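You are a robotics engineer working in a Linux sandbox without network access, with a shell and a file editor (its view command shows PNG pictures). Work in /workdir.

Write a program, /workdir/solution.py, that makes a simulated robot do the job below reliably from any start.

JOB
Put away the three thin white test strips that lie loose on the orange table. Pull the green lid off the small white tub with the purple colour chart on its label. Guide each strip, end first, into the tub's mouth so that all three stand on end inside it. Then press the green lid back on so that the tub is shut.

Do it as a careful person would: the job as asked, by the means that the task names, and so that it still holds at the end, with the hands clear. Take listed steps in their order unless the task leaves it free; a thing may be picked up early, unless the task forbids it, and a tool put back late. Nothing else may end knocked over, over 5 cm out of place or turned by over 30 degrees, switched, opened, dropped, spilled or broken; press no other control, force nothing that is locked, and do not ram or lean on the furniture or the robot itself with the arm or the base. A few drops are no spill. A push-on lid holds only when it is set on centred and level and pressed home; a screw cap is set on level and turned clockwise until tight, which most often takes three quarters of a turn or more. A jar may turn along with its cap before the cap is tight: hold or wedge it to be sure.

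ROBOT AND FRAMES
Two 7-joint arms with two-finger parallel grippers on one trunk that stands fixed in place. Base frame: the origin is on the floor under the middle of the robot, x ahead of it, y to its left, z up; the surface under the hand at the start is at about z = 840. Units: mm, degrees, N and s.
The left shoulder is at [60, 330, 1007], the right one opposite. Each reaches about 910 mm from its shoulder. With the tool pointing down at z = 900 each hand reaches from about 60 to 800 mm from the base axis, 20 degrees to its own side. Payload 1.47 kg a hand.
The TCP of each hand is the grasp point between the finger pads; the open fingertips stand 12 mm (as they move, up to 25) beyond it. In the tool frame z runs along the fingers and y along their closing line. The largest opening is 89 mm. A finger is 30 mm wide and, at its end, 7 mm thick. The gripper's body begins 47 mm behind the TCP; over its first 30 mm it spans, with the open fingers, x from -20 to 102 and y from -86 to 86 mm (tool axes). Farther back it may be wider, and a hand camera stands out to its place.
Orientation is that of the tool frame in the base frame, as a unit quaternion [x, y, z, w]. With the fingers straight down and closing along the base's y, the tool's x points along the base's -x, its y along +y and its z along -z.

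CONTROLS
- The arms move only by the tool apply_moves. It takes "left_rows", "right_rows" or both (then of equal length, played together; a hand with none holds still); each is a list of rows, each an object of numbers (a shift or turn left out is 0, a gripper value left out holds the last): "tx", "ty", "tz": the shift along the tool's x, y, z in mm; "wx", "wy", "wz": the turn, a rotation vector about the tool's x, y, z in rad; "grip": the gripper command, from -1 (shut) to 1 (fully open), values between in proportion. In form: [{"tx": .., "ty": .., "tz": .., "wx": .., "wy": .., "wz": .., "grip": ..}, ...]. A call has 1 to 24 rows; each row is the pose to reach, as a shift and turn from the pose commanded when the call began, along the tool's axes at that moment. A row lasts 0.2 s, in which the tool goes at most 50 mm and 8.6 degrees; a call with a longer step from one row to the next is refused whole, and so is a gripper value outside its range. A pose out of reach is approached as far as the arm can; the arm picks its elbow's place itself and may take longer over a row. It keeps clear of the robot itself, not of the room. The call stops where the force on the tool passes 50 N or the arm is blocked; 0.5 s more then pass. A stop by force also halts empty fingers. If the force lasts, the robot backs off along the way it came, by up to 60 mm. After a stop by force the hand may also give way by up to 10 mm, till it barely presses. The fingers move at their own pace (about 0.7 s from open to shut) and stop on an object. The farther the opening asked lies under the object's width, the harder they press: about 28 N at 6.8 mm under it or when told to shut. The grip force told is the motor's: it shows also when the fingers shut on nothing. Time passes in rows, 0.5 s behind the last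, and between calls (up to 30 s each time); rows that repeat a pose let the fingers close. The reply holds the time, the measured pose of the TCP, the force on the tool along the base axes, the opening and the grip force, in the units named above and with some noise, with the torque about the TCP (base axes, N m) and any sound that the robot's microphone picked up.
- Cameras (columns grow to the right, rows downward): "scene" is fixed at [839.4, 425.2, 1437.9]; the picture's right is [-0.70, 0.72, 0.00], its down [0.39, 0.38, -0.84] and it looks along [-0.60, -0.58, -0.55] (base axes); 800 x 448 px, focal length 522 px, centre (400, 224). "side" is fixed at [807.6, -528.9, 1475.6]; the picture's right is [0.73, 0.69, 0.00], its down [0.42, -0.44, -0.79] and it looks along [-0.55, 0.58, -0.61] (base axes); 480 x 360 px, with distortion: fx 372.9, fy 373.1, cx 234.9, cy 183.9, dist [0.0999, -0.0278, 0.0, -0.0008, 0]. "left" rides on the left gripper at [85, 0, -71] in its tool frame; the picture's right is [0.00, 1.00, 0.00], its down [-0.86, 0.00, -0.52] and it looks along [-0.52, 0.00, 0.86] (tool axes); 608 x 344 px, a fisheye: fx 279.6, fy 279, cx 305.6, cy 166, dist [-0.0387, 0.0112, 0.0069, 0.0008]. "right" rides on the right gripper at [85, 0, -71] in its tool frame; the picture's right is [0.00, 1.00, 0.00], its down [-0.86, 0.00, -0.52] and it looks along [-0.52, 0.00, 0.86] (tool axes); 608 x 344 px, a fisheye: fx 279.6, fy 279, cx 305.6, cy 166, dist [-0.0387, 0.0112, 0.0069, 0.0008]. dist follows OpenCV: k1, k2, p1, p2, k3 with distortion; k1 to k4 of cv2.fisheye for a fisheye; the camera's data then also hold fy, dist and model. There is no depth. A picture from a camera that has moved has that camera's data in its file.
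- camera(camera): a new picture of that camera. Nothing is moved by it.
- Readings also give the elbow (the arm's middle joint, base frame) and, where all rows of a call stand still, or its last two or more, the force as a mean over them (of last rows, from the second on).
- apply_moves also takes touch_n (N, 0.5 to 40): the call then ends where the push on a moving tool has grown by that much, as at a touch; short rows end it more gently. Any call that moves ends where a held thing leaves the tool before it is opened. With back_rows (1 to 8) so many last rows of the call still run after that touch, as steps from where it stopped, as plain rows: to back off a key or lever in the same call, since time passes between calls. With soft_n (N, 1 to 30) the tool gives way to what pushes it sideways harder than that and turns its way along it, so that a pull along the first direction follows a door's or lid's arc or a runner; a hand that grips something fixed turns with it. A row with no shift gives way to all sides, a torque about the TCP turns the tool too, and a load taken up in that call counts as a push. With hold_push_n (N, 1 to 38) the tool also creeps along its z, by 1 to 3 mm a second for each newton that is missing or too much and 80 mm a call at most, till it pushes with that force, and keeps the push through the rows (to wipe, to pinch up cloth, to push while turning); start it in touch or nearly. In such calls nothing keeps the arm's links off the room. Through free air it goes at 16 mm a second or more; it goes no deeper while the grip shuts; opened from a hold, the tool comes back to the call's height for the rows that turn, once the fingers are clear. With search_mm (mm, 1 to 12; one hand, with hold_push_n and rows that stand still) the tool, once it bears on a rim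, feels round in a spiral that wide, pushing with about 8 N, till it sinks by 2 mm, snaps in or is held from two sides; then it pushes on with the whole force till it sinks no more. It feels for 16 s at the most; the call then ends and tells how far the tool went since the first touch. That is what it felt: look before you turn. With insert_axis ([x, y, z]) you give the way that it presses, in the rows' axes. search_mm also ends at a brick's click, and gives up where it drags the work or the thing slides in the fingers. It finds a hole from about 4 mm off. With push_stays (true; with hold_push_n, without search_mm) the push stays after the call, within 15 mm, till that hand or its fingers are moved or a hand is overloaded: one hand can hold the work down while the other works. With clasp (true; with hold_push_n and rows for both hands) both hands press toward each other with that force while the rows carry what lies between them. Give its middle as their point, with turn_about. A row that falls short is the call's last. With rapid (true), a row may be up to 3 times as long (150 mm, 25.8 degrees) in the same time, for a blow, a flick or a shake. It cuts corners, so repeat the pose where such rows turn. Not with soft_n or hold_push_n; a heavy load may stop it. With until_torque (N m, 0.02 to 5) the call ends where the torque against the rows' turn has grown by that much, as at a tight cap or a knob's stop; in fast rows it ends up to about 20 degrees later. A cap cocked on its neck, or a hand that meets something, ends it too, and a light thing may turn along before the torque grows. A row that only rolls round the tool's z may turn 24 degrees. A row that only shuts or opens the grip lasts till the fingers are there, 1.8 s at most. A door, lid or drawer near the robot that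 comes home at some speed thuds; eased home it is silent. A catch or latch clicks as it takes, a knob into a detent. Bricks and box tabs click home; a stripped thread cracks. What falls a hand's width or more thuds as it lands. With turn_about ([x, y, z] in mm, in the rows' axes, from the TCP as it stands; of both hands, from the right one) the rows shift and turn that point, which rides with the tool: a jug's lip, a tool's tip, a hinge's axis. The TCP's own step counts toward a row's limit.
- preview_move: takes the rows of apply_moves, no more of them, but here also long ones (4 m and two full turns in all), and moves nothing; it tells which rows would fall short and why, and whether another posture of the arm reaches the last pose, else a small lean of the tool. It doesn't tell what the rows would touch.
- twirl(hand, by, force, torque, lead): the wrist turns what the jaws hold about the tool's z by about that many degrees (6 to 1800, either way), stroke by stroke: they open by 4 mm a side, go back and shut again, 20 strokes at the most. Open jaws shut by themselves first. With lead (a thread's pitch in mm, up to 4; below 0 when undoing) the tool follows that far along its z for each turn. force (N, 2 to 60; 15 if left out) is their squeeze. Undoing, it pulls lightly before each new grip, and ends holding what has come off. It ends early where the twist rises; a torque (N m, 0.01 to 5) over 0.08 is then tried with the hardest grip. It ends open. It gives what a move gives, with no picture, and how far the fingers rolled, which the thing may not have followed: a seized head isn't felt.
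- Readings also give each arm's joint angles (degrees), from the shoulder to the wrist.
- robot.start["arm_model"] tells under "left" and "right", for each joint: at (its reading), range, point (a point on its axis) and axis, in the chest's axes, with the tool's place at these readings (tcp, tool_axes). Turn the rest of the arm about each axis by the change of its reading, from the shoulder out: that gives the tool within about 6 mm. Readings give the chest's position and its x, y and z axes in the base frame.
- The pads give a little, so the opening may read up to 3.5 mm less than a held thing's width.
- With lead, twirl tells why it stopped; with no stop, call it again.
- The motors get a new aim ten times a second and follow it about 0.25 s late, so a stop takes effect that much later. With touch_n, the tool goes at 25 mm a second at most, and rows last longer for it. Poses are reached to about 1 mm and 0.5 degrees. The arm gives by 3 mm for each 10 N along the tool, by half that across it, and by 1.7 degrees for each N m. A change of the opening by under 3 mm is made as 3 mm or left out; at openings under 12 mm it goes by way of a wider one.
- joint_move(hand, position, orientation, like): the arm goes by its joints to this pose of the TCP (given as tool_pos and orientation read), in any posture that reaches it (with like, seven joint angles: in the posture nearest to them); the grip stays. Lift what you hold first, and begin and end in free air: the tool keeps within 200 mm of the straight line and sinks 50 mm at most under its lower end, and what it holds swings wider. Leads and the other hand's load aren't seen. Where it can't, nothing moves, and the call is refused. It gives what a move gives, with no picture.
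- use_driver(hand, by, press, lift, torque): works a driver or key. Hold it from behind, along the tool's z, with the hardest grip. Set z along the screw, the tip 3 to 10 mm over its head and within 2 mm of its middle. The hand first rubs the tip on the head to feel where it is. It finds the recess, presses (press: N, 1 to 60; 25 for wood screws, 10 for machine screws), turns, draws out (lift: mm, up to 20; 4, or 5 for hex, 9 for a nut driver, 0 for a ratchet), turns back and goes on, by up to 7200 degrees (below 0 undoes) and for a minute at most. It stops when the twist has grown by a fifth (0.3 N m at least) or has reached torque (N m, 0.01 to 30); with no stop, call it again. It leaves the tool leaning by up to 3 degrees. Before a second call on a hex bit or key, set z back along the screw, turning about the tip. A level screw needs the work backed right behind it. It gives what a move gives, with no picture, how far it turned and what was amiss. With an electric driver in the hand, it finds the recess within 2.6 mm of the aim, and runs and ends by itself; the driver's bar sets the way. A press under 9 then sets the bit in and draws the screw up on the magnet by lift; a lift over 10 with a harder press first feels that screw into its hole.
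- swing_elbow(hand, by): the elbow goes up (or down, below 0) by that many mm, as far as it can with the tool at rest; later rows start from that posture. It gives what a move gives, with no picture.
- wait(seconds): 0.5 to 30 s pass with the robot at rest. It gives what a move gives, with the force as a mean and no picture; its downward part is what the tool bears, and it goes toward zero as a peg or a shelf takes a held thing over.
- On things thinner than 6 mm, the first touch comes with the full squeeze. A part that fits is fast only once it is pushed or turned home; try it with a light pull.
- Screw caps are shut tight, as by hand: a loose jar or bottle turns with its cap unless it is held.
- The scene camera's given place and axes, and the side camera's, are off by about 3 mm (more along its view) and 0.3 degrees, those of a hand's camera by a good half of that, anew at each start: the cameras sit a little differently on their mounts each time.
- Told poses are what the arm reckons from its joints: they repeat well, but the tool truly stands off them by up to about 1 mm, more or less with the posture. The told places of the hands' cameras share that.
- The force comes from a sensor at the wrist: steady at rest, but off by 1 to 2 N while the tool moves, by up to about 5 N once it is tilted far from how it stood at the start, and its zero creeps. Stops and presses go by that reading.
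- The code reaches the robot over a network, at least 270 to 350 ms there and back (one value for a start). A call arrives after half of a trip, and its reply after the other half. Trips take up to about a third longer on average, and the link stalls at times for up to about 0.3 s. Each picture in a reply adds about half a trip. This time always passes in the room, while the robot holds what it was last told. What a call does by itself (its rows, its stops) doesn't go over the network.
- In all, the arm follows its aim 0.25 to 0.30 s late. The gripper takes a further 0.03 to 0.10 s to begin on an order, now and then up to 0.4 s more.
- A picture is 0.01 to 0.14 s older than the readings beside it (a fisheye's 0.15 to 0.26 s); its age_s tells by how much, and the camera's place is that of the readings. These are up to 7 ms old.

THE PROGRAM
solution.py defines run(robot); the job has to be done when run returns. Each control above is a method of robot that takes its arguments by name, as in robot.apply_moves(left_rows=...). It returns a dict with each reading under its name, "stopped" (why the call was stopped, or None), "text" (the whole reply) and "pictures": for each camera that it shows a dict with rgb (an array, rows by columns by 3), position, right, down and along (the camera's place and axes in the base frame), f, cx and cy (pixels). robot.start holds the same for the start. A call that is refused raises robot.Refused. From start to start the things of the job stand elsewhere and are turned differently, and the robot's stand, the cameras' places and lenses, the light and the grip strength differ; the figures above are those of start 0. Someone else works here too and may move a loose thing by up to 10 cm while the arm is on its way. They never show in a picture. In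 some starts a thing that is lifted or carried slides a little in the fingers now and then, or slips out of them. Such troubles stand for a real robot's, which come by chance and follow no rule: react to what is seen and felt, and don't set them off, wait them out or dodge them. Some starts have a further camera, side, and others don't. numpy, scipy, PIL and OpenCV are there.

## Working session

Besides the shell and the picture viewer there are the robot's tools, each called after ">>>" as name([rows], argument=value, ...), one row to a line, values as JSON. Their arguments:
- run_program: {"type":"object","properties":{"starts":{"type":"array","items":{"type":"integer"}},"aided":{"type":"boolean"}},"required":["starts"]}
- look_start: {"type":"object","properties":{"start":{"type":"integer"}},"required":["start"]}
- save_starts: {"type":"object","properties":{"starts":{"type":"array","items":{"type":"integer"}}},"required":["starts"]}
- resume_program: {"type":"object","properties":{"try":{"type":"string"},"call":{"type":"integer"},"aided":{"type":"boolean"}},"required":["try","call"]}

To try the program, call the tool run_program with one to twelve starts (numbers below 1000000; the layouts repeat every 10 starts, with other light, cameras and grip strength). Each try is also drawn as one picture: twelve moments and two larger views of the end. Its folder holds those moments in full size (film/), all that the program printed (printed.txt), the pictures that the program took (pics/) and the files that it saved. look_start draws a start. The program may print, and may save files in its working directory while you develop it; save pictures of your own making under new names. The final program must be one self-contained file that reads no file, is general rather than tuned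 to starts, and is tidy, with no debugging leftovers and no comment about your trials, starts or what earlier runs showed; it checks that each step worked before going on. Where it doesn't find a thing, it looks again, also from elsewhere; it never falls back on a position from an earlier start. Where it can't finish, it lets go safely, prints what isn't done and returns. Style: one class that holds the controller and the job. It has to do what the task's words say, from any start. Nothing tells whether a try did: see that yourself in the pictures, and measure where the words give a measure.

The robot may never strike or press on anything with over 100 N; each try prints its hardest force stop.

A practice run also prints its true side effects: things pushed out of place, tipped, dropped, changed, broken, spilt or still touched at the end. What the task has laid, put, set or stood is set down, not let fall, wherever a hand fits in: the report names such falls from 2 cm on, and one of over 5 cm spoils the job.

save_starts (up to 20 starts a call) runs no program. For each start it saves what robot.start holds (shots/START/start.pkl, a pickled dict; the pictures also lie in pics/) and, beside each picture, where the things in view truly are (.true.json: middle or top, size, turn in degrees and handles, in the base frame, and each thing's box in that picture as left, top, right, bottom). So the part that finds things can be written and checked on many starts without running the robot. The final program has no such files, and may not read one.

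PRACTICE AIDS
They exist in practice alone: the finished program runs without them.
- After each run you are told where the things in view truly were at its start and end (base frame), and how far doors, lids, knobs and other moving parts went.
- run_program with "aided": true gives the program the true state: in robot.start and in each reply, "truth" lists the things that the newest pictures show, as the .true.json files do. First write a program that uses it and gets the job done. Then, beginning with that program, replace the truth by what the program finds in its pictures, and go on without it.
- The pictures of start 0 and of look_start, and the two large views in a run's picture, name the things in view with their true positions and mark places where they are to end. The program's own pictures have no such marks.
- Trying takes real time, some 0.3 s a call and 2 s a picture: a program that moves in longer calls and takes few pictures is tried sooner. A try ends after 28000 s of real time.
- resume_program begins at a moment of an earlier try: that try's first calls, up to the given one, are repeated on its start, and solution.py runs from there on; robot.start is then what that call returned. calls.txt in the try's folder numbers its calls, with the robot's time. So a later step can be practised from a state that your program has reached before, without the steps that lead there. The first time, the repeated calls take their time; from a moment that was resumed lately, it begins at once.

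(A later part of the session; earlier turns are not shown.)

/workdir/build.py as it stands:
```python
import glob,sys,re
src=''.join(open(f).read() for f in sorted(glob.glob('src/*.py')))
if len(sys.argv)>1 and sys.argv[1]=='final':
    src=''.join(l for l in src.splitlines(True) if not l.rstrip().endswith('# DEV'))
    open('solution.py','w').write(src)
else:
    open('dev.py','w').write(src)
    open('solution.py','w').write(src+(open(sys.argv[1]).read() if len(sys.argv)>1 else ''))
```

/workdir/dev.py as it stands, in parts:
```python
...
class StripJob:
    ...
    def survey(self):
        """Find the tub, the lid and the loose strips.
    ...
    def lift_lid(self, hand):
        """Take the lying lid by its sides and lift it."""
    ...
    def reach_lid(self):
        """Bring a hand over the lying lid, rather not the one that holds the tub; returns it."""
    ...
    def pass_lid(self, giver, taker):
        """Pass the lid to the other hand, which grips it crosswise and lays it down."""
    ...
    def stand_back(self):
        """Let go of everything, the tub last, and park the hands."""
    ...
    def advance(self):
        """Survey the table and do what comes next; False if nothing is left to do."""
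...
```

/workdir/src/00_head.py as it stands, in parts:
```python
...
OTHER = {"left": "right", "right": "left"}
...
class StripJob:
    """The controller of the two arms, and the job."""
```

>>> run_program(starts=[60,61,62,63,64,65,66,67,68,69])

```text
start 60: the program ran to its end; ended at 360 s after 166 calls; force stops 0; side effects: none; picture: runs/036_start60/film.png
truly, at the start (base frame, mm): chlorine strip tub middle [432.0, 51.0, 884.0], turned -18.0 degrees; chlorine test strip middle [464.0, 123.0, 842.0], turned -10.0 degrees; chlorine test strip middle [484.0, -117.0, 842.0], turned 170.0 degrees; chlorine test strip middle [504.0, -227.0, 842.0], turned -10.0 degrees; chlorine strip tub lid middle [432.0, 51.0, 924.0], turned -18.0 degrees; scrubbing brush middle [650.0, 283.0, 882.0], turned -86.0 degrees
truly, at the end (base frame, mm): chlorine strip tub middle [432.0, 50.0, 884.0], turned -18.0 degrees; chlorine test strip middle [432.0, 54.0, 879.0], turned 5.0 degrees; chlorine test strip middle [436.0, 54.0, 878.0], turned 63.0 degrees; chlorine test strip middle [435.0, 49.0, 878.0], turned 150.0 degrees; biofilm spray trigger middle [660.0, -523.0, 1065.0], turned to -0.0 degrees (shut 0.0, open 20.0); chlorine strip tub lid middle [432.0, 50.0, 924.0], turned -18.0 degrees
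truly, parts that move: biofilm spray trigger turns from 0 (shut) to 20 (open) degrees: -0 at the start, -0 to -0 on the way, -0 at the end; power key slides from 0 (shut) to 2 (open) mm: -0 at the start, -0 to -0 on the way, -0 at the end; zero key slides from 0 (shut) to 2 (open) mm: -0 at the start, -0 to -0 on the way, -0 at the end; read key slides from 0 (shut) to 2 (open) mm: -0 at the start, -0 to -0 on the way, -0 at the end; meter hood turns from 0 (shut) to 105 (open) degrees: -0 at the start, -0 to -0 on the way, -0 at the end
Done: the strips stand in the tub and it is shut.

start 61: the program ran to its end; ended at 373 s after 168 calls; force stops 0; side effects: none; picture: runs/036_start61/film.png
truly, at the start (base frame, mm): chlorine strip tub middle [377.0, 143.0, 884.0], turned 14.0 degrees; chlorine test strip middle [464.0, 173.0, 842.0], turned -10.0 degrees; chlorine test strip middle [484.0, -67.0, 842.0], turned 170.0 degrees; chlorine test strip middle [504.0, -177.0, 842.0], turned -10.0 degrees; chlorine strip tub lid middle [377.0, 143.0, 924.0], turned 14.0 degrees; lab beaker middle [660.0, -160.0, 887.0], turned -90.0 degrees; sample cell middle [662.0, -18.0, 872.0], turned -90.0 degrees; sample cell middle [650.0, 20.0, 872.0], turned -90.0 degrees; sample cell middle [674.0, -56.0, 872.0], turned -90.0 degrees
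truly, at the end (base frame, mm): chlorine strip tub middle [379.0, 142.0, 884.0], turned 14.0 degrees; chlorine test strip middle [374.0, 142.0, 878.0], turned 155.0 degrees; chlorine test strip middle [380.0, 144.0, 878.0], turned -112.0 degrees; chlorine test strip middle [378.0, 141.0, 878.0], turned 83.0 degrees; chlorine strip tub lid middle [379.0, 142.0, 924.0], turned 14.0 degrees; biofilm spray trigger middle [660.0, -473.0, 1065.0], turned to -0.0 degrees (shut 0.0, open 20.0); biofilm spray middle [660.0, -510.0, 975.0], turned -90.0 degrees
truly, parts that move: biofilm spray trigger turns from 0 (shut) to 20 (open) degrees: -0 at the start, -0 to -0 on the way, -0 at the end; power key slides from 0 (shut) to 2 (open) mm: -0 at the start, -0 to -0 on the way, -0 at the end; zero key slides from 0 (shut) to 2 (open) mm: -0 at the start, -0 to -0 on the way, -0 at the end; read key slides from 0 (shut) to 2 (open) mm: -0 at the start, -0 to -0 on the way, -0 at the end; meter hood turns from 0 (shut) to 105 (open) degrees: -0 at the start, -0 to -0 on the way, -0 at the end
Done: the strips stand in the tub and it is shut.

start 62: the program ran to its end; ended at 495 s after 216 calls; force stops 0; side effects: none; picture: runs/036_start62/film.png
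truly, at the start (base frame, mm): chlorine strip tub middle [562.0, 255.0, 884.0], turned 66.0 degrees; chlorine test strip middle [464.0, 223.0, 842.0], turned -10.0 degrees; chlorine test strip middle [484.0, -17.0, 842.0], turned 170.0 degrees; chlorine test strip middle [504.0, -127.0, 842.0], turned -10.0 degrees; chlorine strip tub lid middle [562.0, 255.0, 924.0], turned 66.0 degrees
truly, at the end (base frame, mm): chlorine strip tub middle [563.0, 255.0, 884.0], turned 71.0 degrees; chlorine test strip middle [562.0, 256.0, 878.0], turned 117.0 degrees; chlorine test strip middle [562.0, 257.0, 878.0], turned 115.0 degrees; chlorine test strip middle [566.0, 256.0, 878.0], turned 17.0 degrees; biofilm spray trigger middle [660.0, -423.0, 1065.0], turned to -0.0 degrees (shut 0.0, open 20.0); chlorine strip tub lid middle [563.0, 255.0, 924.0], turned 21.0 degrees; biofilm spray middle [660.0, -460.0, 975.0], turned -90.0 degrees
truly, parts that move: biofilm spray trigger turns from 0 (shut) to 20 (open) degrees: -0 at the start, -0 to -0 on the way, -0 at the end; power key slides from 0 (shut) to 2 (open) mm: -0 at the start, -0 to -0 on the way, -0 at the end; zero key slides from 0 (shut) to 2 (open) mm: -0 at the start, -0 to -0 on the way, -0 at the end; read key slides from 0 (shut) to 2 (open) mm: -0 at the start, -0 to -0 on the way, -0 at the end; meter hood turns from 0 (shut) to 105 (open) degrees: -0 at the start, -0 to -0 on the way, -0 at the end
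Setback: no strip lies where one was seen.
Done: the strips stand in the tub and it is shut.

start 63: the program ran to its end; ended at 356 s after 168 calls; force stops 0; side effects: none; picture: runs/036_start63/film.png
truly, at the start (base frame, mm): chlorine strip tub middle [423.0, 147.0, 884.0], turned -121.0 degrees; chlorine test strip middle [414.0, 223.0, 842.0], turned -10.0 degrees; chlorine test strip middle [434.0, -17.0, 842.0], turned 170.0 degrees; chlorine test strip middle [454.0, -127.0, 842.0], turned -10.0 degrees; chlorine strip tub lid middle [423.0, 147.0, 924.0], turned -121.0 degrees; lab beaker middle [610.0, -110.0, 887.0], turned -90.0 degrees; sample cell middle [624.0, -6.0, 872.0], turned -90.0 degrees; sample cell middle [612.0, 32.0, 872.0], turned -90.0 degrees; biofilm spray trigger middle [610.0, -423.0, 1065.0], turned to -0.0 degrees (shut 0.0, open 20.0); sample cell middle [600.0, 70.0, 872.0], turned -90.0 degrees; power key middle [610.0, -282.0, 878.0], slid to -0.0 (shut 0.0, open 2.0)
truly, at the end (base frame, mm): chlorine strip tub middle [425.0, 147.0, 884.0], turned -120.0 degrees; chlorine test strip middle [428.0, 148.0, 878.0], turned 15.0 degrees; chlorine test strip middle [421.0, 134.0, 881.0], turned 163.0 degrees; biofilm spray trigger middle [610.0, -423.0, 1065.0], turned to -0.0 degrees (shut 0.0, open 20.0); chlorine strip tub lid middle [425.0, 147.0, 924.0], turned -121.0 degrees; biofilm spray middle [610.0, -460.0, 975.0], turned -90.0 degrees; scrubbing brush middle [600.0, 383.0, 882.0], turned -86.0 degrees; read key middle [610.0, -338.0, 878.0], slid to -0.0 (shut 0.0, open 2.0); zero key middle [610.0, -310.0, 878.0], slid to -0.0 (shut 0.0, open 2.0); power key middle [610.0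, -282.0, 878.0], slid to -0.0 (shut 0.0, open 2.0)
truly, parts that move: biofilm spray trigger turns from 0 (shut) to 20 (open) degrees: -0 at the start, -0 to -0 on the way, -0 at the end; power key slides from 0 (shut) to 2 (open) mm: -0 at the start, -0 to -0 on the way, -0 at the end; read key slides from 0 (shut) to 2 (open) mm: -0 at the start, -0 to -0 on the way, -0 at the end; zero key slides from 0 (shut) to 2 (open) mm: -0 at the start, -0 to -0 on the way, -0 at the end; meter hood turns from 0 (shut) to 105 (open) degrees: -0 at the start, -0 to -0 on the way, -0 at the end
Done: the strips stand in the tub and it is shut.

start 64: the program ran to its end; ended at 390 s after 186 calls; force stops 0; side effects: none; picture: runs/036_start64/film.png
truly, at the start (base frame, mm): chlorine strip tub middle [457.0, 150.0, 884.0], turned 166.0 degrees; chlorine test strip middle [464.0, 223.0, 842.0], turned -10.0 degrees; chlorine test strip middle [484.0, -17.0, 842.0], turned 170.0 degrees; chlorine test strip middle [504.0, -127.0, 842.0], turned -10.0 degrees; chlorine strip tub lid middle [457.0, 150.0, 924.0], turned 166.0 degrees
truly, at the end (base frame, mm): chlorine strip tub middle [457.0, 150.0, 884.0], turned 167.0 degrees; chlorine test strip middle [459.0, 148.0, 878.0], turned -28.0 degrees; chlorine test strip middle [459.0, 152.0, 878.0], turned 56.0 degrees; chlorine test strip middle [460.0, 149.0, 878.0], turned -29.0 degrees; biofilm spray trigger middle [660.0, -423.0, 1065.0], turned to -0.0 degrees (shut 0.0, open 20.0); chlorine strip tub lid middle [457.0, 150.0, 924.0], turned 169.0 degrees; biofilm spray middle [660.0, -460.0, 975.0], turned -90.0 degrees
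truly, parts that move: biofilm spray trigger turns from 0 (shut) to 20 (open) degrees: -0 at the start, -0 to -0 on the way, -0 at the end; power key slides from 0 (shut) to 2 (open) mm: -0 at the start, -0 to -0 on the way, -0 at the end; zero key slides from 0 (shut) to 2 (open) mm: -0 at the start, -0 to -0 on the way, -0 at the end; read key slides from 0 (shut) to 2 (open) mm: -0 at the start, -0 to -0 on the way, -0 at the end; meter hood turns from 0 (shut) to 105 (open) degrees: -0 at the start, -0 to -0 on the way, -0 at the end
Setback: something slipped from the left hand.
Done: the strips stand in the tub and it is shut.

start 65: the program ran to its end; ended at 380 s after 170 calls; force stops 0; side effects: none; picture: runs/036_start65/film.png
truly, at the start (base frame, mm): chlorine strip tub middle [360.0, 186.0, 884.0], turned -45.0 degrees; chlorine test strip middle [464.0, 123.0, 842.0], turned -10.0 degrees; chlorine test strip middle [484.0, -117.0, 842.0], turned 170.0 degrees; chlorine test strip middle [504.0, -227.0, 842.0], turned -10.0 degrees; chlorine strip tub lid middle [360.0, 186.0, 924.0], turned -45.0 degrees; lab beaker middle [660.0, -210.0, 887.0], turned -90.0 degrees; sample cell middle [650.0, -30.0, 872.0], turned -90.0 degrees; sample cell middle [662.0, -68.0, 872.0], turned -90.0 degrees; sample cell middle [674.0, -106.0, 872.0], turned -90.0 degrees
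truly, at the end (base frame, mm): chlorine strip tub middle [359.0, 184.0, 884.0], turned -45.0 degrees; chlorine test strip middle [357.0, 187.0, 879.0], turned 30.0 degrees; chlorine test strip middle [364.0, 180.0, 879.0], turned -3.0 degrees; chlorine test strip middle [361.0, 180.0, 879.0], turned -32.0 degrees; chlorine strip tub lid middle [359.0, 184.0, 924.0], turned -45.0 degrees; biofilm spray trigger middle [660.0, -523.0, 1065.0], turned to -0.0 degrees (shut 0.0, open 20.0)
truly, parts that move: biofilm spray trigger turns from 0 (shut) to 20 (open) degrees: -0 at the start, -0 to -0 on the way, -0 at the end; power key slides from 0 (shut) to 2 (open) mm: -0 at the start, -0 to -0 on the way, -0 at the end; zero key slides from 0 (shut) to 2 (open) mm: -0 at the start, -0 to -0 on the way, -0 at the end; read key slides from 0 (shut) to 2 (open) mm: -0 at the start, -0 to -0 on the way, -0 at the end; meter hood turns from 0 (shut) to 105 (open) degrees: -0 at the start, -0 to -0 on the way, -0 at the end
Done: the strips stand in the tub and it is shut.

start 66: the program ran to its end; ended at 404 s after 186 calls; force stops 0; side effects: none; picture: runs/036_start66/film.png
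truly, at the start (base frame, mm): chlorine strip tub middle [386.0, 123.0, 884.0], turned -117.0 degrees; chlorine test strip middle [464.0, 223.0, 842.0], turned -10.0 degrees; chlorine test strip middle [484.0, -17.0, 842.0], turned 170.0 degrees; chlorine test strip middle [504.0, -127.0, 842.0], turned -10.0 degrees; chlorine strip tub lid middle [386.0, 123.0, 924.0], turned -117.0 degrees; lab beaker middle [660.0, -110.0, 887.0], turned -90.0 degrees; sample cell middle [674.0, -6.0, 872.0], turned -90.0 degrees; sample cell middle [662.0, 32.0, 872.0], turned -90.0 degrees; sample cell middle [650.0, 70.0, 872.0], turned -90.0 degrees; power key middle [660.0, -282.0, 878.0], slid to -0.0 (shut 0.0, open 2.0); zero key middle [660.0, -310.0, 878.0], slid to -0.0 (shut 0.0, open 2.0); biofilm spray trigger middle [660.0, -423.0, 1065.0], turned to -0.0 degrees (shut 0.0, open 20.0); read key middle [660.0, -338.0, 878.0], slid to -0.0 (shut 0.0, open 2.0); turbidity meter middle [710.0, -310.0, 858.0], turned -90.0 degrees
truly, at the end (base frame, mm): chlorine strip tub middle [386.0, 122.0, 884.0], turned -117.0 degrees; chlorine test strip middle [381.0, 122.0, 879.0], turned -34.0 degrees; biofilm spray trigger middle [660.0, -423.0, 1065.0], turned to -0.0 degrees (shut 0.0, open 20.0); chlorine strip tub lid middle [386.0, 122.0, 924.0], turned -114.0 degrees; biofilm spray middle [660.0, -460.0, 975.0], turned -90.0 degrees
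truly, parts that move: power key slides from 0 (shut) to 2 (open) mm: -0 at the start, -0 to -0 on the way, -0 at the end; zero key slides from 0 (shut) to 2 (open) mm: -0 at the start, -0 to -0 on the way, -0 at the end; biofilm spray trigger turns from 0 (shut) to 20 (open) degrees: -0 at the start, -0 to -0 on the way, -0 at the end; read key slides from 0 (shut) to 2 (open) mm: -0 at the start, -0 to -0 on the way, -0 at the end; meter hood turns from 0 (shut) to 105 (open) degrees: -0 at the start, -0 to -0 on the way, -0 at the end
Setback: something slipped from the right hand.
Done: the strips stand in the tub and it is shut.

start 67: the program ran to its end; ended at 533 s after 235 calls; force stops 0; side effects: none; picture: runs/036_start67/film.png
truly, at the start (base frame, mm): chlorine strip tub middle [568.0, 258.0, 884.0], turned -9.0 degrees; chlorine test strip middle [464.0, 173.0, 842.0], turned -10.0 degrees; chlorine test strip middle [484.0, -67.0, 842.0], turned 170.0 degrees; chlorine test strip middle [504.0, -177.0, 842.0], turned -10.0 degrees; chlorine strip tub lid middle [568.0, 258.0, 924.0], turned -9.0 degrees; lab beaker middle [660.0, -160.0, 887.0], turned -90.0 degrees; sample cell middle [650.0, 20.0, 872.0], turned -90.0 degrees; sample cell middle [662.0, -18.0, 872.0], turned -90.0 degrees; sample cell middle [674.0, -56.0, 872.0], turned -90.0 degrees
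truly, at the end (base frame, mm): chlorine strip tub middle [568.0, 259.0, 884.0], turned -9.0 degrees; chlorine test strip middle [564.0, 262.0, 878.0], turned 142.0 degrees; chlorine test strip middle [570.0, 254.0, 878.0], turned -77.0 degrees; chlorine test strip middle [569.0, 259.0, 878.0], turned -80.0 degrees; biofilm spray trigger middle [660.0, -473.0, 1065.0], turned to -0.0 degrees (shut 0.0, open 20.0); chlorine strip tub lid middle [568.0, 259.0, 924.0], turned -48.0 degrees; biofilm spray middle [660.0, -510.0, 975.0], turned -90.0 degrees
truly, parts that move: biofilm spray trigger turns from 0 (shut) to 20 (open) degrees: -0 at the start, -0 to -0 on the way, -0 at the end; power key slides from 0 (shut) to 2 (open) mm: -0 at the start, -0 to -0 on the way, -0 at the end; zero key slides from 0 (shut) to 2 (open) mm: -0 at the start, -0 to -0 on the way, -0 at the end; read key slides from 0 (shut) to 2 (open) mm: -0 at the start, -0 to -0 on the way, -0 at the end; meter hood turns from 0 (shut) to 105 (open) degrees: -0 at the start, -0 to -0 on the way, -0 at the end
Setback: something slipped from the right hand.
Setback: something slipped from the right hand.
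Done: the strips stand in the tub and it is shut.

start 68: the program ran to its end; ended at 367 s after 174 calls; force stops 0; side effects: none; picture: runs/036_start68/film.png
truly, at the start (base frame, mm): chlorine strip tub middle [613.0, 315.0, 884.0], turned 126.0 degrees; chlorine test strip middle [514.0, 223.0, 842.0], turned -10.0 degrees; chlorine test strip middle [534.0, -17.0, 842.0], turned 170.0 degrees; chlorine test strip middle [554.0, -127.0, 842.0], turned -10.0 degrees; lab beaker middle [710.0, -110.0, 887.0], turned -90.0 degrees; sample cell middle [712.0, 32.0, 872.0], turned -90.0 degrees; sample cell middle [700.0, 70.0, 872.0], turned -90.0 degrees; sample cell middle [724.0, -6.0, 872.0], turned -90.0 degrees
truly, at the end (base frame, mm): chlorine strip tub middle [614.0, 316.0, 884.0], turned 127.0 degrees; chlorine strip tub lid middle [614.0, 316.0, 924.0], turned 82.0 degrees; biofilm spray trigger middle [710.0, -423.0, 1065.0], turned to -0.0 degrees (shut 0.0, open 20.0)
truly, parts that move: biofilm spray trigger turns from 0 (shut) to 20 (open) degrees: -0 at the start, -0 to -0 on the way, -0 at the end; power key slides from 0 (shut) to 2 (open) mm: -0 at the start, -0 to -0 on the way, -0 at the end; zero key slides from 0 (shut) to 2 (open) mm: -0 at the start, -0 to -0 on the way, -0 at the end; read key slides from 0 (shut) to 2 (open) mm: -0 at the start, -0 to -0 on the way, -0 at the end; meter hood turns from 0 (shut) to 105 (open) degrees: -0 at the start, -0 to -0 on the way, -0 at the end
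Setback: no strip lies where one was seen.
Done: the strips stand in the tub and it is shut.

start 69: the program ran to its end; ended at 378 s after 167 calls; force stops 0; side effects: none; picture: runs/036_start69/film.png
truly, at the start (base frame, mm): chlorine strip tub middle [495.0, 91.0, 884.0], turned 80.0 degrees; chlorine test strip middle [414.0, 173.0, 842.0], turned -10.0 degrees; chlorine test strip middle [434.0, -67.0, 842.0], turned 170.0 degrees; chlorine test strip middle [454.0, -177.0, 842.0], turned -10.0 degrees; chlorine strip tub lid middle [495.0, 91.0, 924.0], turned 80.0 degrees; lab beaker middle [610.0, -160.0, 887.0], turned -90.0 degrees; sample cell middle [612.0, -18.0, 872.0], turned -90.0 degrees; sample cell middle [624.0, -56.0, 872.0], turned -90.0 degrees; sample cell middle [600.0, 20.0, 872.0], turned -90.0 degrees; power key middle [610.0, -332.0, 878.0], slid to -0.0 (shut 0.0, open 2.0); scrubbing brush middle [600.0, 333.0, 882.0], turned -86.0 degrees; grout brush middle [614.0, 148.0, 848.0], turned -90.0 degrees
truly, at the end (base frame, mm): chlorine strip tub middle [496.0, 91.0, 884.0], turned 81.0 degrees; chlorine test strip middle [495.0, 88.0, 878.0], turned -86.0 degrees; chlorine test strip middle [497.0, 93.0, 878.0], turned -114.0 degrees; chlorine test strip middle [496.0, 87.0, 878.0], turned -87.0 degrees; biofilm spray trigger middle [610.0, -473.0, 1065.0], turned to -0.0 degrees (shut 0.0, open 20.0); biofilm spray middle [610.0, -510.0, 975.0], turned -90.0 degrees; scrubbing brush middle [600.0, 333.0, 882.0], turned -86.0 degrees; chlorine strip tub lid middle [496.0, 91.0, 924.0], turned 36.0 degrees; zero key middle [610.0, -360.0, 878.0], slid to -0.0 (shut 0.0, open 2.0); read key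 middle [610.0, -388.0, 878.0], slid to -0.0 (shut 0.0, open 2.0); power key middle [610.0, -332.0, 878.0], slid to -0.0 (shut 0.0, open 2.0)
truly, parts that move: power key slides from 0 (shut) to 2 (open) mm: -0 at the start, -0 to -0 on the way, -0 at the end; biofilm spray trigger turns from 0 (shut) to 20 (open) degrees: -0 at the start, -0 to -0 on the way, -0 at the end; zero key slides from 0 (shut) to 2 (open) mm: -0 at the start, -0 to -0 on the way, -0 at the end; read key slides from 0 (shut) to 2 (open) mm: -0 at the start, -0 to -0 on the way, -0 at the end; meter hood turns from 0 (shut) to 105 (open) degrees: -0 at the start, -0 to -0 on the way, -0 at the end
Done: the strips stand in the tub and it is shut.
```

```bash
cd /workdir && cat > x6.py <<'EOF'


def run(robot):
    j = StripJob(robot)
    try:
        j.advance(); j.stand_back(); j.survey()
        h = j.reach_lid(); j.lift_lid(h); j.pass_lid(h, OTHER[h]); print("lid laid upside down")
    except j.troubles as t:
        print("harness:", t)
    j.run()
EOF
python3 build.py x6.py; grep -hE "lowered|searched" runs/036_*/log.txt | cut -c1-70
```

```text
325 lowered [  0.6   -0.6  -10.35] [-2.5  1.6  7.4]
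330 lowered [ 0.4  -0.3  -9.95] [-0.4  0.2  7.3]
460 lowered [ 0.2  -0.35 -9.  ] [-1.1  0.5  1.1]
314 lowered [  0.85   0.25 -10.25] [-3.  -0.2  8. ]
355 lowered [ 1.   -0.05 -5.3 ] [-0.7  0.1  1.8]
340 lowered [ 0.3  -0.35 -0.15] [0.9 0.2 1. ]
346 searched [-0.6  -1.85 -9.35] [0.9 0.8 1.3]
368 lowered [ 0.8  -0.25 -9.45] [-2.   1.1  8. ]
490 lowered [ 0.45 -0.25 -0.3 ] [-0.3 -0.5  1. ]
497 searched [-0.75  1.55 -9.3 ] [ 0.4 -1.5  1.2]
319 lowered [  0.95   0.6  -10.4 ] [-0.7  1.   4.9]
336 lowered [0.45 0.1  0.35] [ 0.5 -0.6  1. ]
343 searched [-1.55  0.5  -8.35] [ 0.7 -1.   3.1]
```

>>> run_program(starts=[13,15,18,20,9], aided=true)

```text
start 13: the program ran to its end; ended at 613 s after 264 calls; force stops 0; side effects: none; picture: runs/037_start13/film.png
truly, at the start (base frame, mm): chlorine strip tub middle [423.0, 147.0, 884.0], turned -121.0 degrees; chlorine test strip middle [414.0, 223.0, 842.0], turned -10.0 degrees; chlorine test strip middle [434.0, -17.0, 842.0], turned 170.0 degrees; chlorine test strip middle [454.0, -127.0, 842.0], turned -10.0 degrees; chlorine strip tub lid middle [423.0, 147.0, 924.0], turned -121.0 degrees; lab beaker middle [610.0, -110.0, 887.0], turned -90.0 degrees; sample cell middle [624.0, -6.0, 872.0], turned -90.0 degrees; sample cell middle [612.0, 32.0, 872.0], turned -90.0 degrees; sample cell middle [600.0, 70.0, 872.0], turned -90.0 degrees; power key middle [610.0, -282.0, 878.0], slid to -0.0 (shut 0.0, open 2.0); biofilm spray trigger middle [610.0, -423.0, 1065.0], turned to -0.0 degrees (shut 0.0, open 20.0); grout brush middle [614.0, 198.0, 848.0], turned -90.0 degrees; zero key middle [610.0, -310.0, 878.0], slid to -0.0 (shut 0.0, open 2.0); scrubbing brush middle [600.0, 383.0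, 882.0], turned -86.0 degrees; read key middle [610.0, -338.0, 878.0], slid to -0.0 (shut 0.0, open 2.0)
truly, at the end (base frame, mm): chlorine strip tub middle [423.0, 149.0, 884.0], turned -121.0 degrees; chlorine test strip middle [425.0, 149.0, 878.0], turned -19.0 degrees; chlorine test strip middle [426.0, 145.0, 878.0], turned -69.0 degrees; chlorine test strip middle [423.0, 148.0, 878.0], turned -73.0 degrees; biofilm spray trigger middle [610.0, -423.0, 1065.0], turned to -0.0 degrees (shut 0.0, open 20.0); chlorine strip tub lid middle [423.0, 149.0, 924.0], turned -166.0 degrees; biofilm spray middle [610.0, -460.0, 975.0], turned -90.0 degrees; scrubbing brush middle [600.0, 383.0, 882.0], turned -86.0 degrees; read key middle [610.0, -338.0, 878.0], slid to -0.0 (shut 0.0, open 2.0); zero key middle [610.0, -310.0, 878.0], slid to -0.0 (shut 0.0, open 2.0); power key middle [610.0, -282.0, 878.0], slid to -0.0 (shut 0.0, open 2.0)
truly, parts that move: power key slides from 0 (shut) to 2 (open) mm: -0 at the start, -0 to -0 on the way, -0 at the end; biofilm spray trigger turns from 0 (shut) to 20 (open) degrees: -0 at the start, -0 to -0 on the way, -0 at the end; zero key slides from 0 (shut) to 2 (open) mm: -0 at the start, -0 to -0 on the way, -0 at the end; read key slides from 0 (shut) to 2 (open) mm: -0 at the start, -0 to -0 on the way, -0 at the end; meter hood turns from 0 (shut) to 105 (open) degrees: -0 at the start, -0 to -0 on the way, -0 at the end
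lid laid upside down
Setback: no strip lies where one was seen.
Done: the strips stand in the tub and it is shut.

start 15: the program ran to its end; ended at 534 s after 226 calls; force stops 0; side effects: none; picture: runs/037_start15/film.png
truly, at the start (base frame, mm): chlorine strip tub middle [360.0, 186.0, 884.0], turned -45.0 degrees; chlorine test strip middle [464.0, 123.0, 842.0], turned -10.0 degrees; chlorine test strip middle [484.0, -117.0, 842.0], turned 170.0 degrees; chlorine test strip middle [504.0, -227.0, 842.0], turned -10.0 degrees; chlorine strip tub lid middle [360.0, 186.0, 924.0], turned -45.0 degrees; scrubbing brush middle [650.0, 283.0, 882.0], turned -86.0 degrees; sample cell middle [650.0, -30.0, 872.0], turned -90.0 degrees; sample cell middle [662.0, -68.0, 872.0], turned -90.0 degrees
truly, at the end (base frame, mm): chlorine strip tub middle [360.0, 187.0, 884.0], turned -45.0 degrees; chlorine test strip middle [362.0, 187.0, 878.0], turned -158.0 degrees; chlorine test strip middle [363.0, 185.0, 879.0], turned 60.0 degrees; chlorine test strip middle [360.0, 190.0, 879.0], turned 175.0 degrees; chlorine strip tub lid middle [360.0, 188.0, 924.0], turned -90.0 degrees; biofilm spray trigger middle [660.0, -523.0, 1065.0], turned to -0.0 degrees (shut 0.0, open 20.0)
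truly, parts that move: biofilm spray trigger turns from 0 (shut) to 20 (open) degrees: -0 at the start, -0 to -0 on the way, -0 at the end; power key slides from 0 (shut) to 2 (open) mm: -0 at the start, -0 to -0 on the way, -0 at the end; zero key slides from 0 (shut) to 2 (open) mm: -0 at the start, -0 to -0 on the way, -0 at the end; read key slides from 0 (shut) to 2 (open) mm: -0 at the start, -0 to -0 on the way, -0 at the end; meter hood turns from 0 (shut) to 105 (open) degrees: -0 at the start, -0 to -0 on the way, -0 at the end
lid laid upside down
Done: the strips stand in the tub and it is shut.

start 18: the program ran to its end; ended at 505 s after 221 calls; force stops 0; side effects: none; picture: runs/037_start18/film.png
truly, at the start (base frame, mm): chlorine strip tub middle [613.0, 315.0, 884.0], turned 126.0 degrees; chlorine test strip middle [514.0, 223.0, 842.0], turned -10.0 degrees; chlorine test strip middle [534.0, -17.0, 842.0], turned 170.0 degrees; chlorine test strip middle [554.0, -127.0, 842.0], turned -10.0 degrees; chlorine strip tub lid middle [613.0, 315.0, 924.0], turned 126.0 degrees; sample cell middle [700.0, 70.0, 872.0], turned -90.0 degrees; sample cell middle [712.0, 32.0, 872.0], turned -90.0 degrees; lab beaker middle [710.0, -110.0, 887.0], turned -90.0 degrees
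truly, at the end (base frame, mm): chlorine strip tub middle [614.0, 315.0, 884.0], turned 126.0 degrees; chlorine strip tub lid middle [614.0, 315.0, 924.0], turned 80.0 degrees; biofilm spray trigger middle [710.0, -423.0, 1065.0], turned to -0.0 degrees (shut 0.0, open 20.0)
truly, parts that move: biofilm spray trigger turns from 0 (shut) to 20 (open) degrees: -0 at the start, -0 to -0 on the way, -0 at the end; power key slides from 0 (shut) to 2 (open) mm: -0 at the start, -0 to -0 on the way, -0 at the end; zero key slides from 0 (shut) to 2 (open) mm: -0 at the start, -0 to -0 on the way, -0 at the end; read key slides from 0 (shut) to 2 (open) mm: -0 at the start, -0 to -0 on the way, -0 at the end; meter hood turns from 0 (shut) to 105 (open) degrees: -0 at the start, -0 to -0 on the way, -0 at the end
harness: something slipped from the left hand
Setback: no strip lies where one was seen.
Done: the strips stand in the tub and it is shut.

start 20: the program ran to its end; ended at 503 s after 225 calls; force stops 0; side effects: none; picture: runs/037_start20/film.png
truly, at the start (base frame, mm): chlorine strip tub middle [432.0, 51.0, 884.0], turned -18.0 degrees; chlorine test strip middle [464.0, 123.0, 842.0], turned -10.0 degrees; chlorine test strip middle [484.0, -117.0, 842.0], turned 170.0 degrees; chlorine test strip middle [504.0, -227.0, 842.0], turned -10.0 degrees; chlorine strip tub lid middle [432.0, 51.0, 924.0], turned -18.0 degrees; lab beaker middle [660.0, -210.0, 887.0], turned -90.0 degrees; sample cell middle [650.0, -30.0, 872.0], turned -90.0 degrees; sample cell middle [662.0, -68.0, 872.0], turned -90.0 degrees; sample cell middle [674.0, -106.0, 872.0], turned -90.0 degrees; scrubbing brush middle [650.0, 283.0, 882.0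], turned -86.0 degrees
truly, at the end (base frame, mm): chlorine strip tub middle [433.0, 51.0, 884.0], turned -18.0 degrees; chlorine test strip middle [435.0, 55.0, 878.0], turned 79.0 degrees; biofilm spray trigger middle [660.0, -523.0, 1065.0], turned to -0.0 degrees (shut 0.0, open 20.0); chlorine strip tub lid middle [433.0, 51.0, 924.0], turned 13.0 degrees
truly, parts that move: biofilm spray trigger turns from 0 (shut) to 20 (open) degrees: -0 at the start, -0 to -0 on the way, -0 at the end; power key slides from 0 (shut) to 2 (open) mm: -0 at the start, -0 to -0 on the way, -0 at the end; zero key slides from 0 (shut) to 2 (open) mm: -0 at the start, -0 to -0 on the way, -0 at the end; read key slides from 0 (shut) to 2 (open) mm: -0 at the start, -0 to -0 on the way, -0 at the end; meter hood turns from 0 (shut) to 105 (open) degrees: -0 at the start, -0 to -0 on the way, -0 at the end
lid laid upside down
Done: the strips stand in the tub and it is shut.

start 9: the program ran to its end; ended at 438 s after 203 calls; force stops 0; side effects: none; picture: runs/037_start9/film.png
truly, at the start (base frame, mm): chlorine strip tub middle [495.0, 91.0, 884.0], turned 80.0 degrees; chlorine test strip middle [414.0, 173.0, 842.0], turned -10.0 degrees; chlorine test strip middle [434.0, -67.0, 842.0], turned 170.0 degrees; chlorine test strip middle [454.0, -177.0, 842.0], turned -10.0 degrees; chlorine strip tub lid middle [495.0, 91.0, 924.0], turned 80.0 degrees; scrubbing brush middle [600.0, 333.0, 882.0], turned -86.0 degrees; lab beaker middle [610.0, -160.0, 887.0], turned -90.0 degrees; grout brush middle [614.0, 148.0, 848.0], turned -90.0 degrees; sample cell middle [612.0, -18.0, 872.0], turned -90.0 degrees; sample cell middle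 [600.0, 20.0, 872.0], turned -90.0 degrees; sample cell middle [624.0, -56.0, 872.0], turned -90.0 degrees
truly, at the end (base frame, mm): chlorine strip tub middle [497.0, 90.0, 884.0], turned 80.0 degrees; chlorine test strip middle [501.0, 89.0, 878.0], turned -174.0 degrees; chlorine test strip middle [497.0, 87.0, 879.0], turned 0.0 degrees; chlorine test strip middle [500.0, 92.0, 879.0], turned 124.0 degrees; biofilm spray trigger middle [610.0, -473.0, 1065.0], turned to -0.0 degrees (shut 0.0, open 20.0); biofilm spray middle [610.0, -510.0, 975.0], turned -90.0 degrees; scrubbing brush middle [600.0, 333.0, 882.0], turned -86.0 degrees; chlorine strip tub lid middle [497.0, 90.0, 924.0], turned -23.0 degrees; zero key middle [610.0, -360.0, 878.0], slid to -0.0 (shut 0.0, open 2.0); read key middle [610.0, -388.0, 878.0], slid to -0.0 (shut 0.0, open 2.0); power key middle [610.0, -332.0, 878.0], slid to -0.0 (shut 0.0, open 2.0)
truly, parts that move: biofilm spray trigger turns from 0 (shut) to 20 (open) degrees: -0 at the start, -0 to -0 on the way, -0 at the end; zero key slides from 0 (shut) to 2 (open) mm: -0 at the start, -0 to -0 on the way, -0 at the end; read key slides from 0 (shut) to 2 (open) mm: -0 at the start, -0 to -0 on the way, -0 at the end; power key slides from 0 (shut) to 2 (open) mm: -0 at the start, -0 to -0 on the way, -0 at the end; meter hood turns from 0 (shut) to 105 (open) degrees: -0 at the start, -0 to -0 on the way, -0 at the end
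harness: something slipped from the left hand
Setback: no strip lies where one was seen.
Done: the strips stand in the tub and it is shut.
```

```bash
cd /workdir; grep -E "felt|passed|left the tool|swing (odd|ref)" runs/037_*/log.txt | sed -E "s/\{.*\}/slip/" | cut -c10-110; python3 build.py final && python3 -c "import solution" && cp solution.py final_a.py; grep -cE "DEV|note\(|pickle|truth|open\(" solution.py; grep -n -iE "#.*(start|trial|run|tried)" solution.py; sed -n 1,82p solution.py
```

```text
start13/log.txt:118 passed True 46.9 [0.2 0.  0.4] [-0.1 -0.3 -0.5]
start13/log.txt:477 lid felt 5.7 [-0.8  0.5 -0.3]
start13/log.txt:503 passed True 46.9 [-0.2  0.   1.1] [-0.1  0.3 -1.6]
start15/log.txt:117 passed True 47.5 [ 1.4  2.5 -0.1] [ 2.   0.3 -1.2]
start15/log.txt:390 lid felt 7.1 [0.2 0.2 0.2]
start15/log.txt:418 passed True 46.9 [0.4 2.1 2. ] [ 2.7  0.4 -3.6]
start18/log.txt:101    reply left slip [ 551.8  481.5 1058.2] [0.1, -0.1, 0.0]
start18/log.txt:417 lid felt 12.0 [0.  0.3 0.7]
start20/log.txt:120 passed True 47.5 [ 0.6 -0.2  0. ] [-0.7  2.4  0. ]
start20/log.txt:376 lid felt 5.7 [ 0.1  0.  -0.1]
start20/log.txt:400 passed True 47.2 [0.6 0.6 0.8] [-0.6  1.9 -0.1]
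start9/log.txt:100    reply left slip [ 479.6  236.7 1061.3] [0.7, -0.2, -0.3]
start9/log.txt:355 lid felt 12.5 [-0.4  0.2  0. ]
0
"""Put three loose test strips into their tub and shut it again.

One hand holds the tub from the side while the other pulls the lid off and lays
it down. A strip that stands on its long edge is pinched at one end from above;
one that lies flat is slid part way over the table's edge and taken by its faces.
It is swung upright and lowered into the tub while the other hand's camera
watches. The lid is then set back on the held tub and pressed home. The table is
surveyed before every step, so whatever has moved or slipped is found afresh.

Lengths are in mm, forces in N, and a pose is a (position, rotation matrix) pair
in the base frame.
"""
import itertools

import cv2
import numpy as np
from scipy import ndimage
from scipy.spatial.distance import cdist
from scipy.spatial.transform import Rotation

HANDS = ("left", "right")
OTHER = {"left": "right", "right": "left"}
SIDE = {"left": 1, "right": -1}
UP = np.array([0.0, 0.0, 1.0])

TABLE_Z = 840.0
STRIP_LENGTH, STRIP_WIDTH, STRIP_COUNT = 75.0, 5.0, 3
TUB_RADIUS, TUB_HEIGHT = 21.0, 88.0
LID_RADIUS, LID_HEIGHT, LID_BEVEL = 23.4, 13.0, 1.2
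SHUT_HEIGHT = 91.0

SHOULDER_RADIUS = 110.0    # room that the hands leave round the shoulders' columns
ARM_GIVE = 0.9             # the most that an arm gives for each N that it presses
FULL_OPENING = 89.0
FINGER_TIP = 25.0          # how far the shut fingers reach beyond the TCP
FINGER_HALF = 15.0         # half the width of a finger
CAMERA_PLACE, CAMERA_TILT = np.array([85.0, 0.0, -71.0]), 31.0
BITE = 10.0                # length of strip between the pads
STRIP_TIP = np.array([BITE - STRIP_LENGTH - FINGER_HALF, 0.0, FINGER_TIP - 4])
OVERHANG = 24.0            # length of a flat strip that is slid over the table's edge
SLIDE_LOOK = 80.0          # fingertips over a strip that is looked at between slides
SLIDE_TURN = 0.4           # degrees that a strip follows a turn, for each mm that it is slid
WIDE = 70.0                # opening that passes the tub or the lid
LID_GRIP = 10.5            # TCP over the top of a held lid
LID_CARRY = 135.0          # TCP over the table while the lid is carried
TRAVEL_HEIGHT = 220.0      # TCP over the table, for moves by the joints

MOST_STEPS, MOST_SETBACKS = 40, 12

MAP_MIDDLE, MAP_SPANS, MAP_CELL = (550.0, 0.0), (400.0, 660.0), 2.0
LOW_CLUTTER, TALL_CLUTTER = 100.0, 280.0   # likely and possible heights of other things


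class StripJob:
    """The controller of the two arms, and the job."""

    def __init__(self, robot):
        self.robot = robot
        self.state = robot.start
        self.troubles = RuntimeError, robot.Refused
        self.arms = {hand: self.read_arm_model(hand) for hand in HANDS}
        self.commanded = {hand: self.pose(hand) for hand in HANDS}
        self.mount = {hand: CAMERA_PLACE for hand in HANDS}
        self.parked = {hand: False for hand in HANDS}
        self.way_back = {hand: [] for hand in HANDS}   # to where a load is set down
        self.way_out = {hand: [] for hand in HANDS}    # from there into free air
        self.begun, self.failed = [], []               # the plans of this step, and of failed ones
        self.setbacks = 0                              # steps that have failed in a row
        self.heard = ""

        self.cells = self.plane_grid(MAP_MIDDLE, MAP_SPANS, MAP_CELL)
        self.bare = np.zeros(self.cells.shape[:2], bool)
        self.to_edge = self.to_clutter = np.zeros(self.bare.shape)
        self.edge, self.outward = None, 180.0          # a point of the near edge, its normal
        self.tub = None
        self.lid = None                                # its place while it lies on the table
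        self.hold = None                               # the plan by which the tub was last held
        self.covered = self.shut = self.lid_upright = True
        self.strips = []
        self.dismissed = []                            # places where no strip could be had
        self.inside = 0
```

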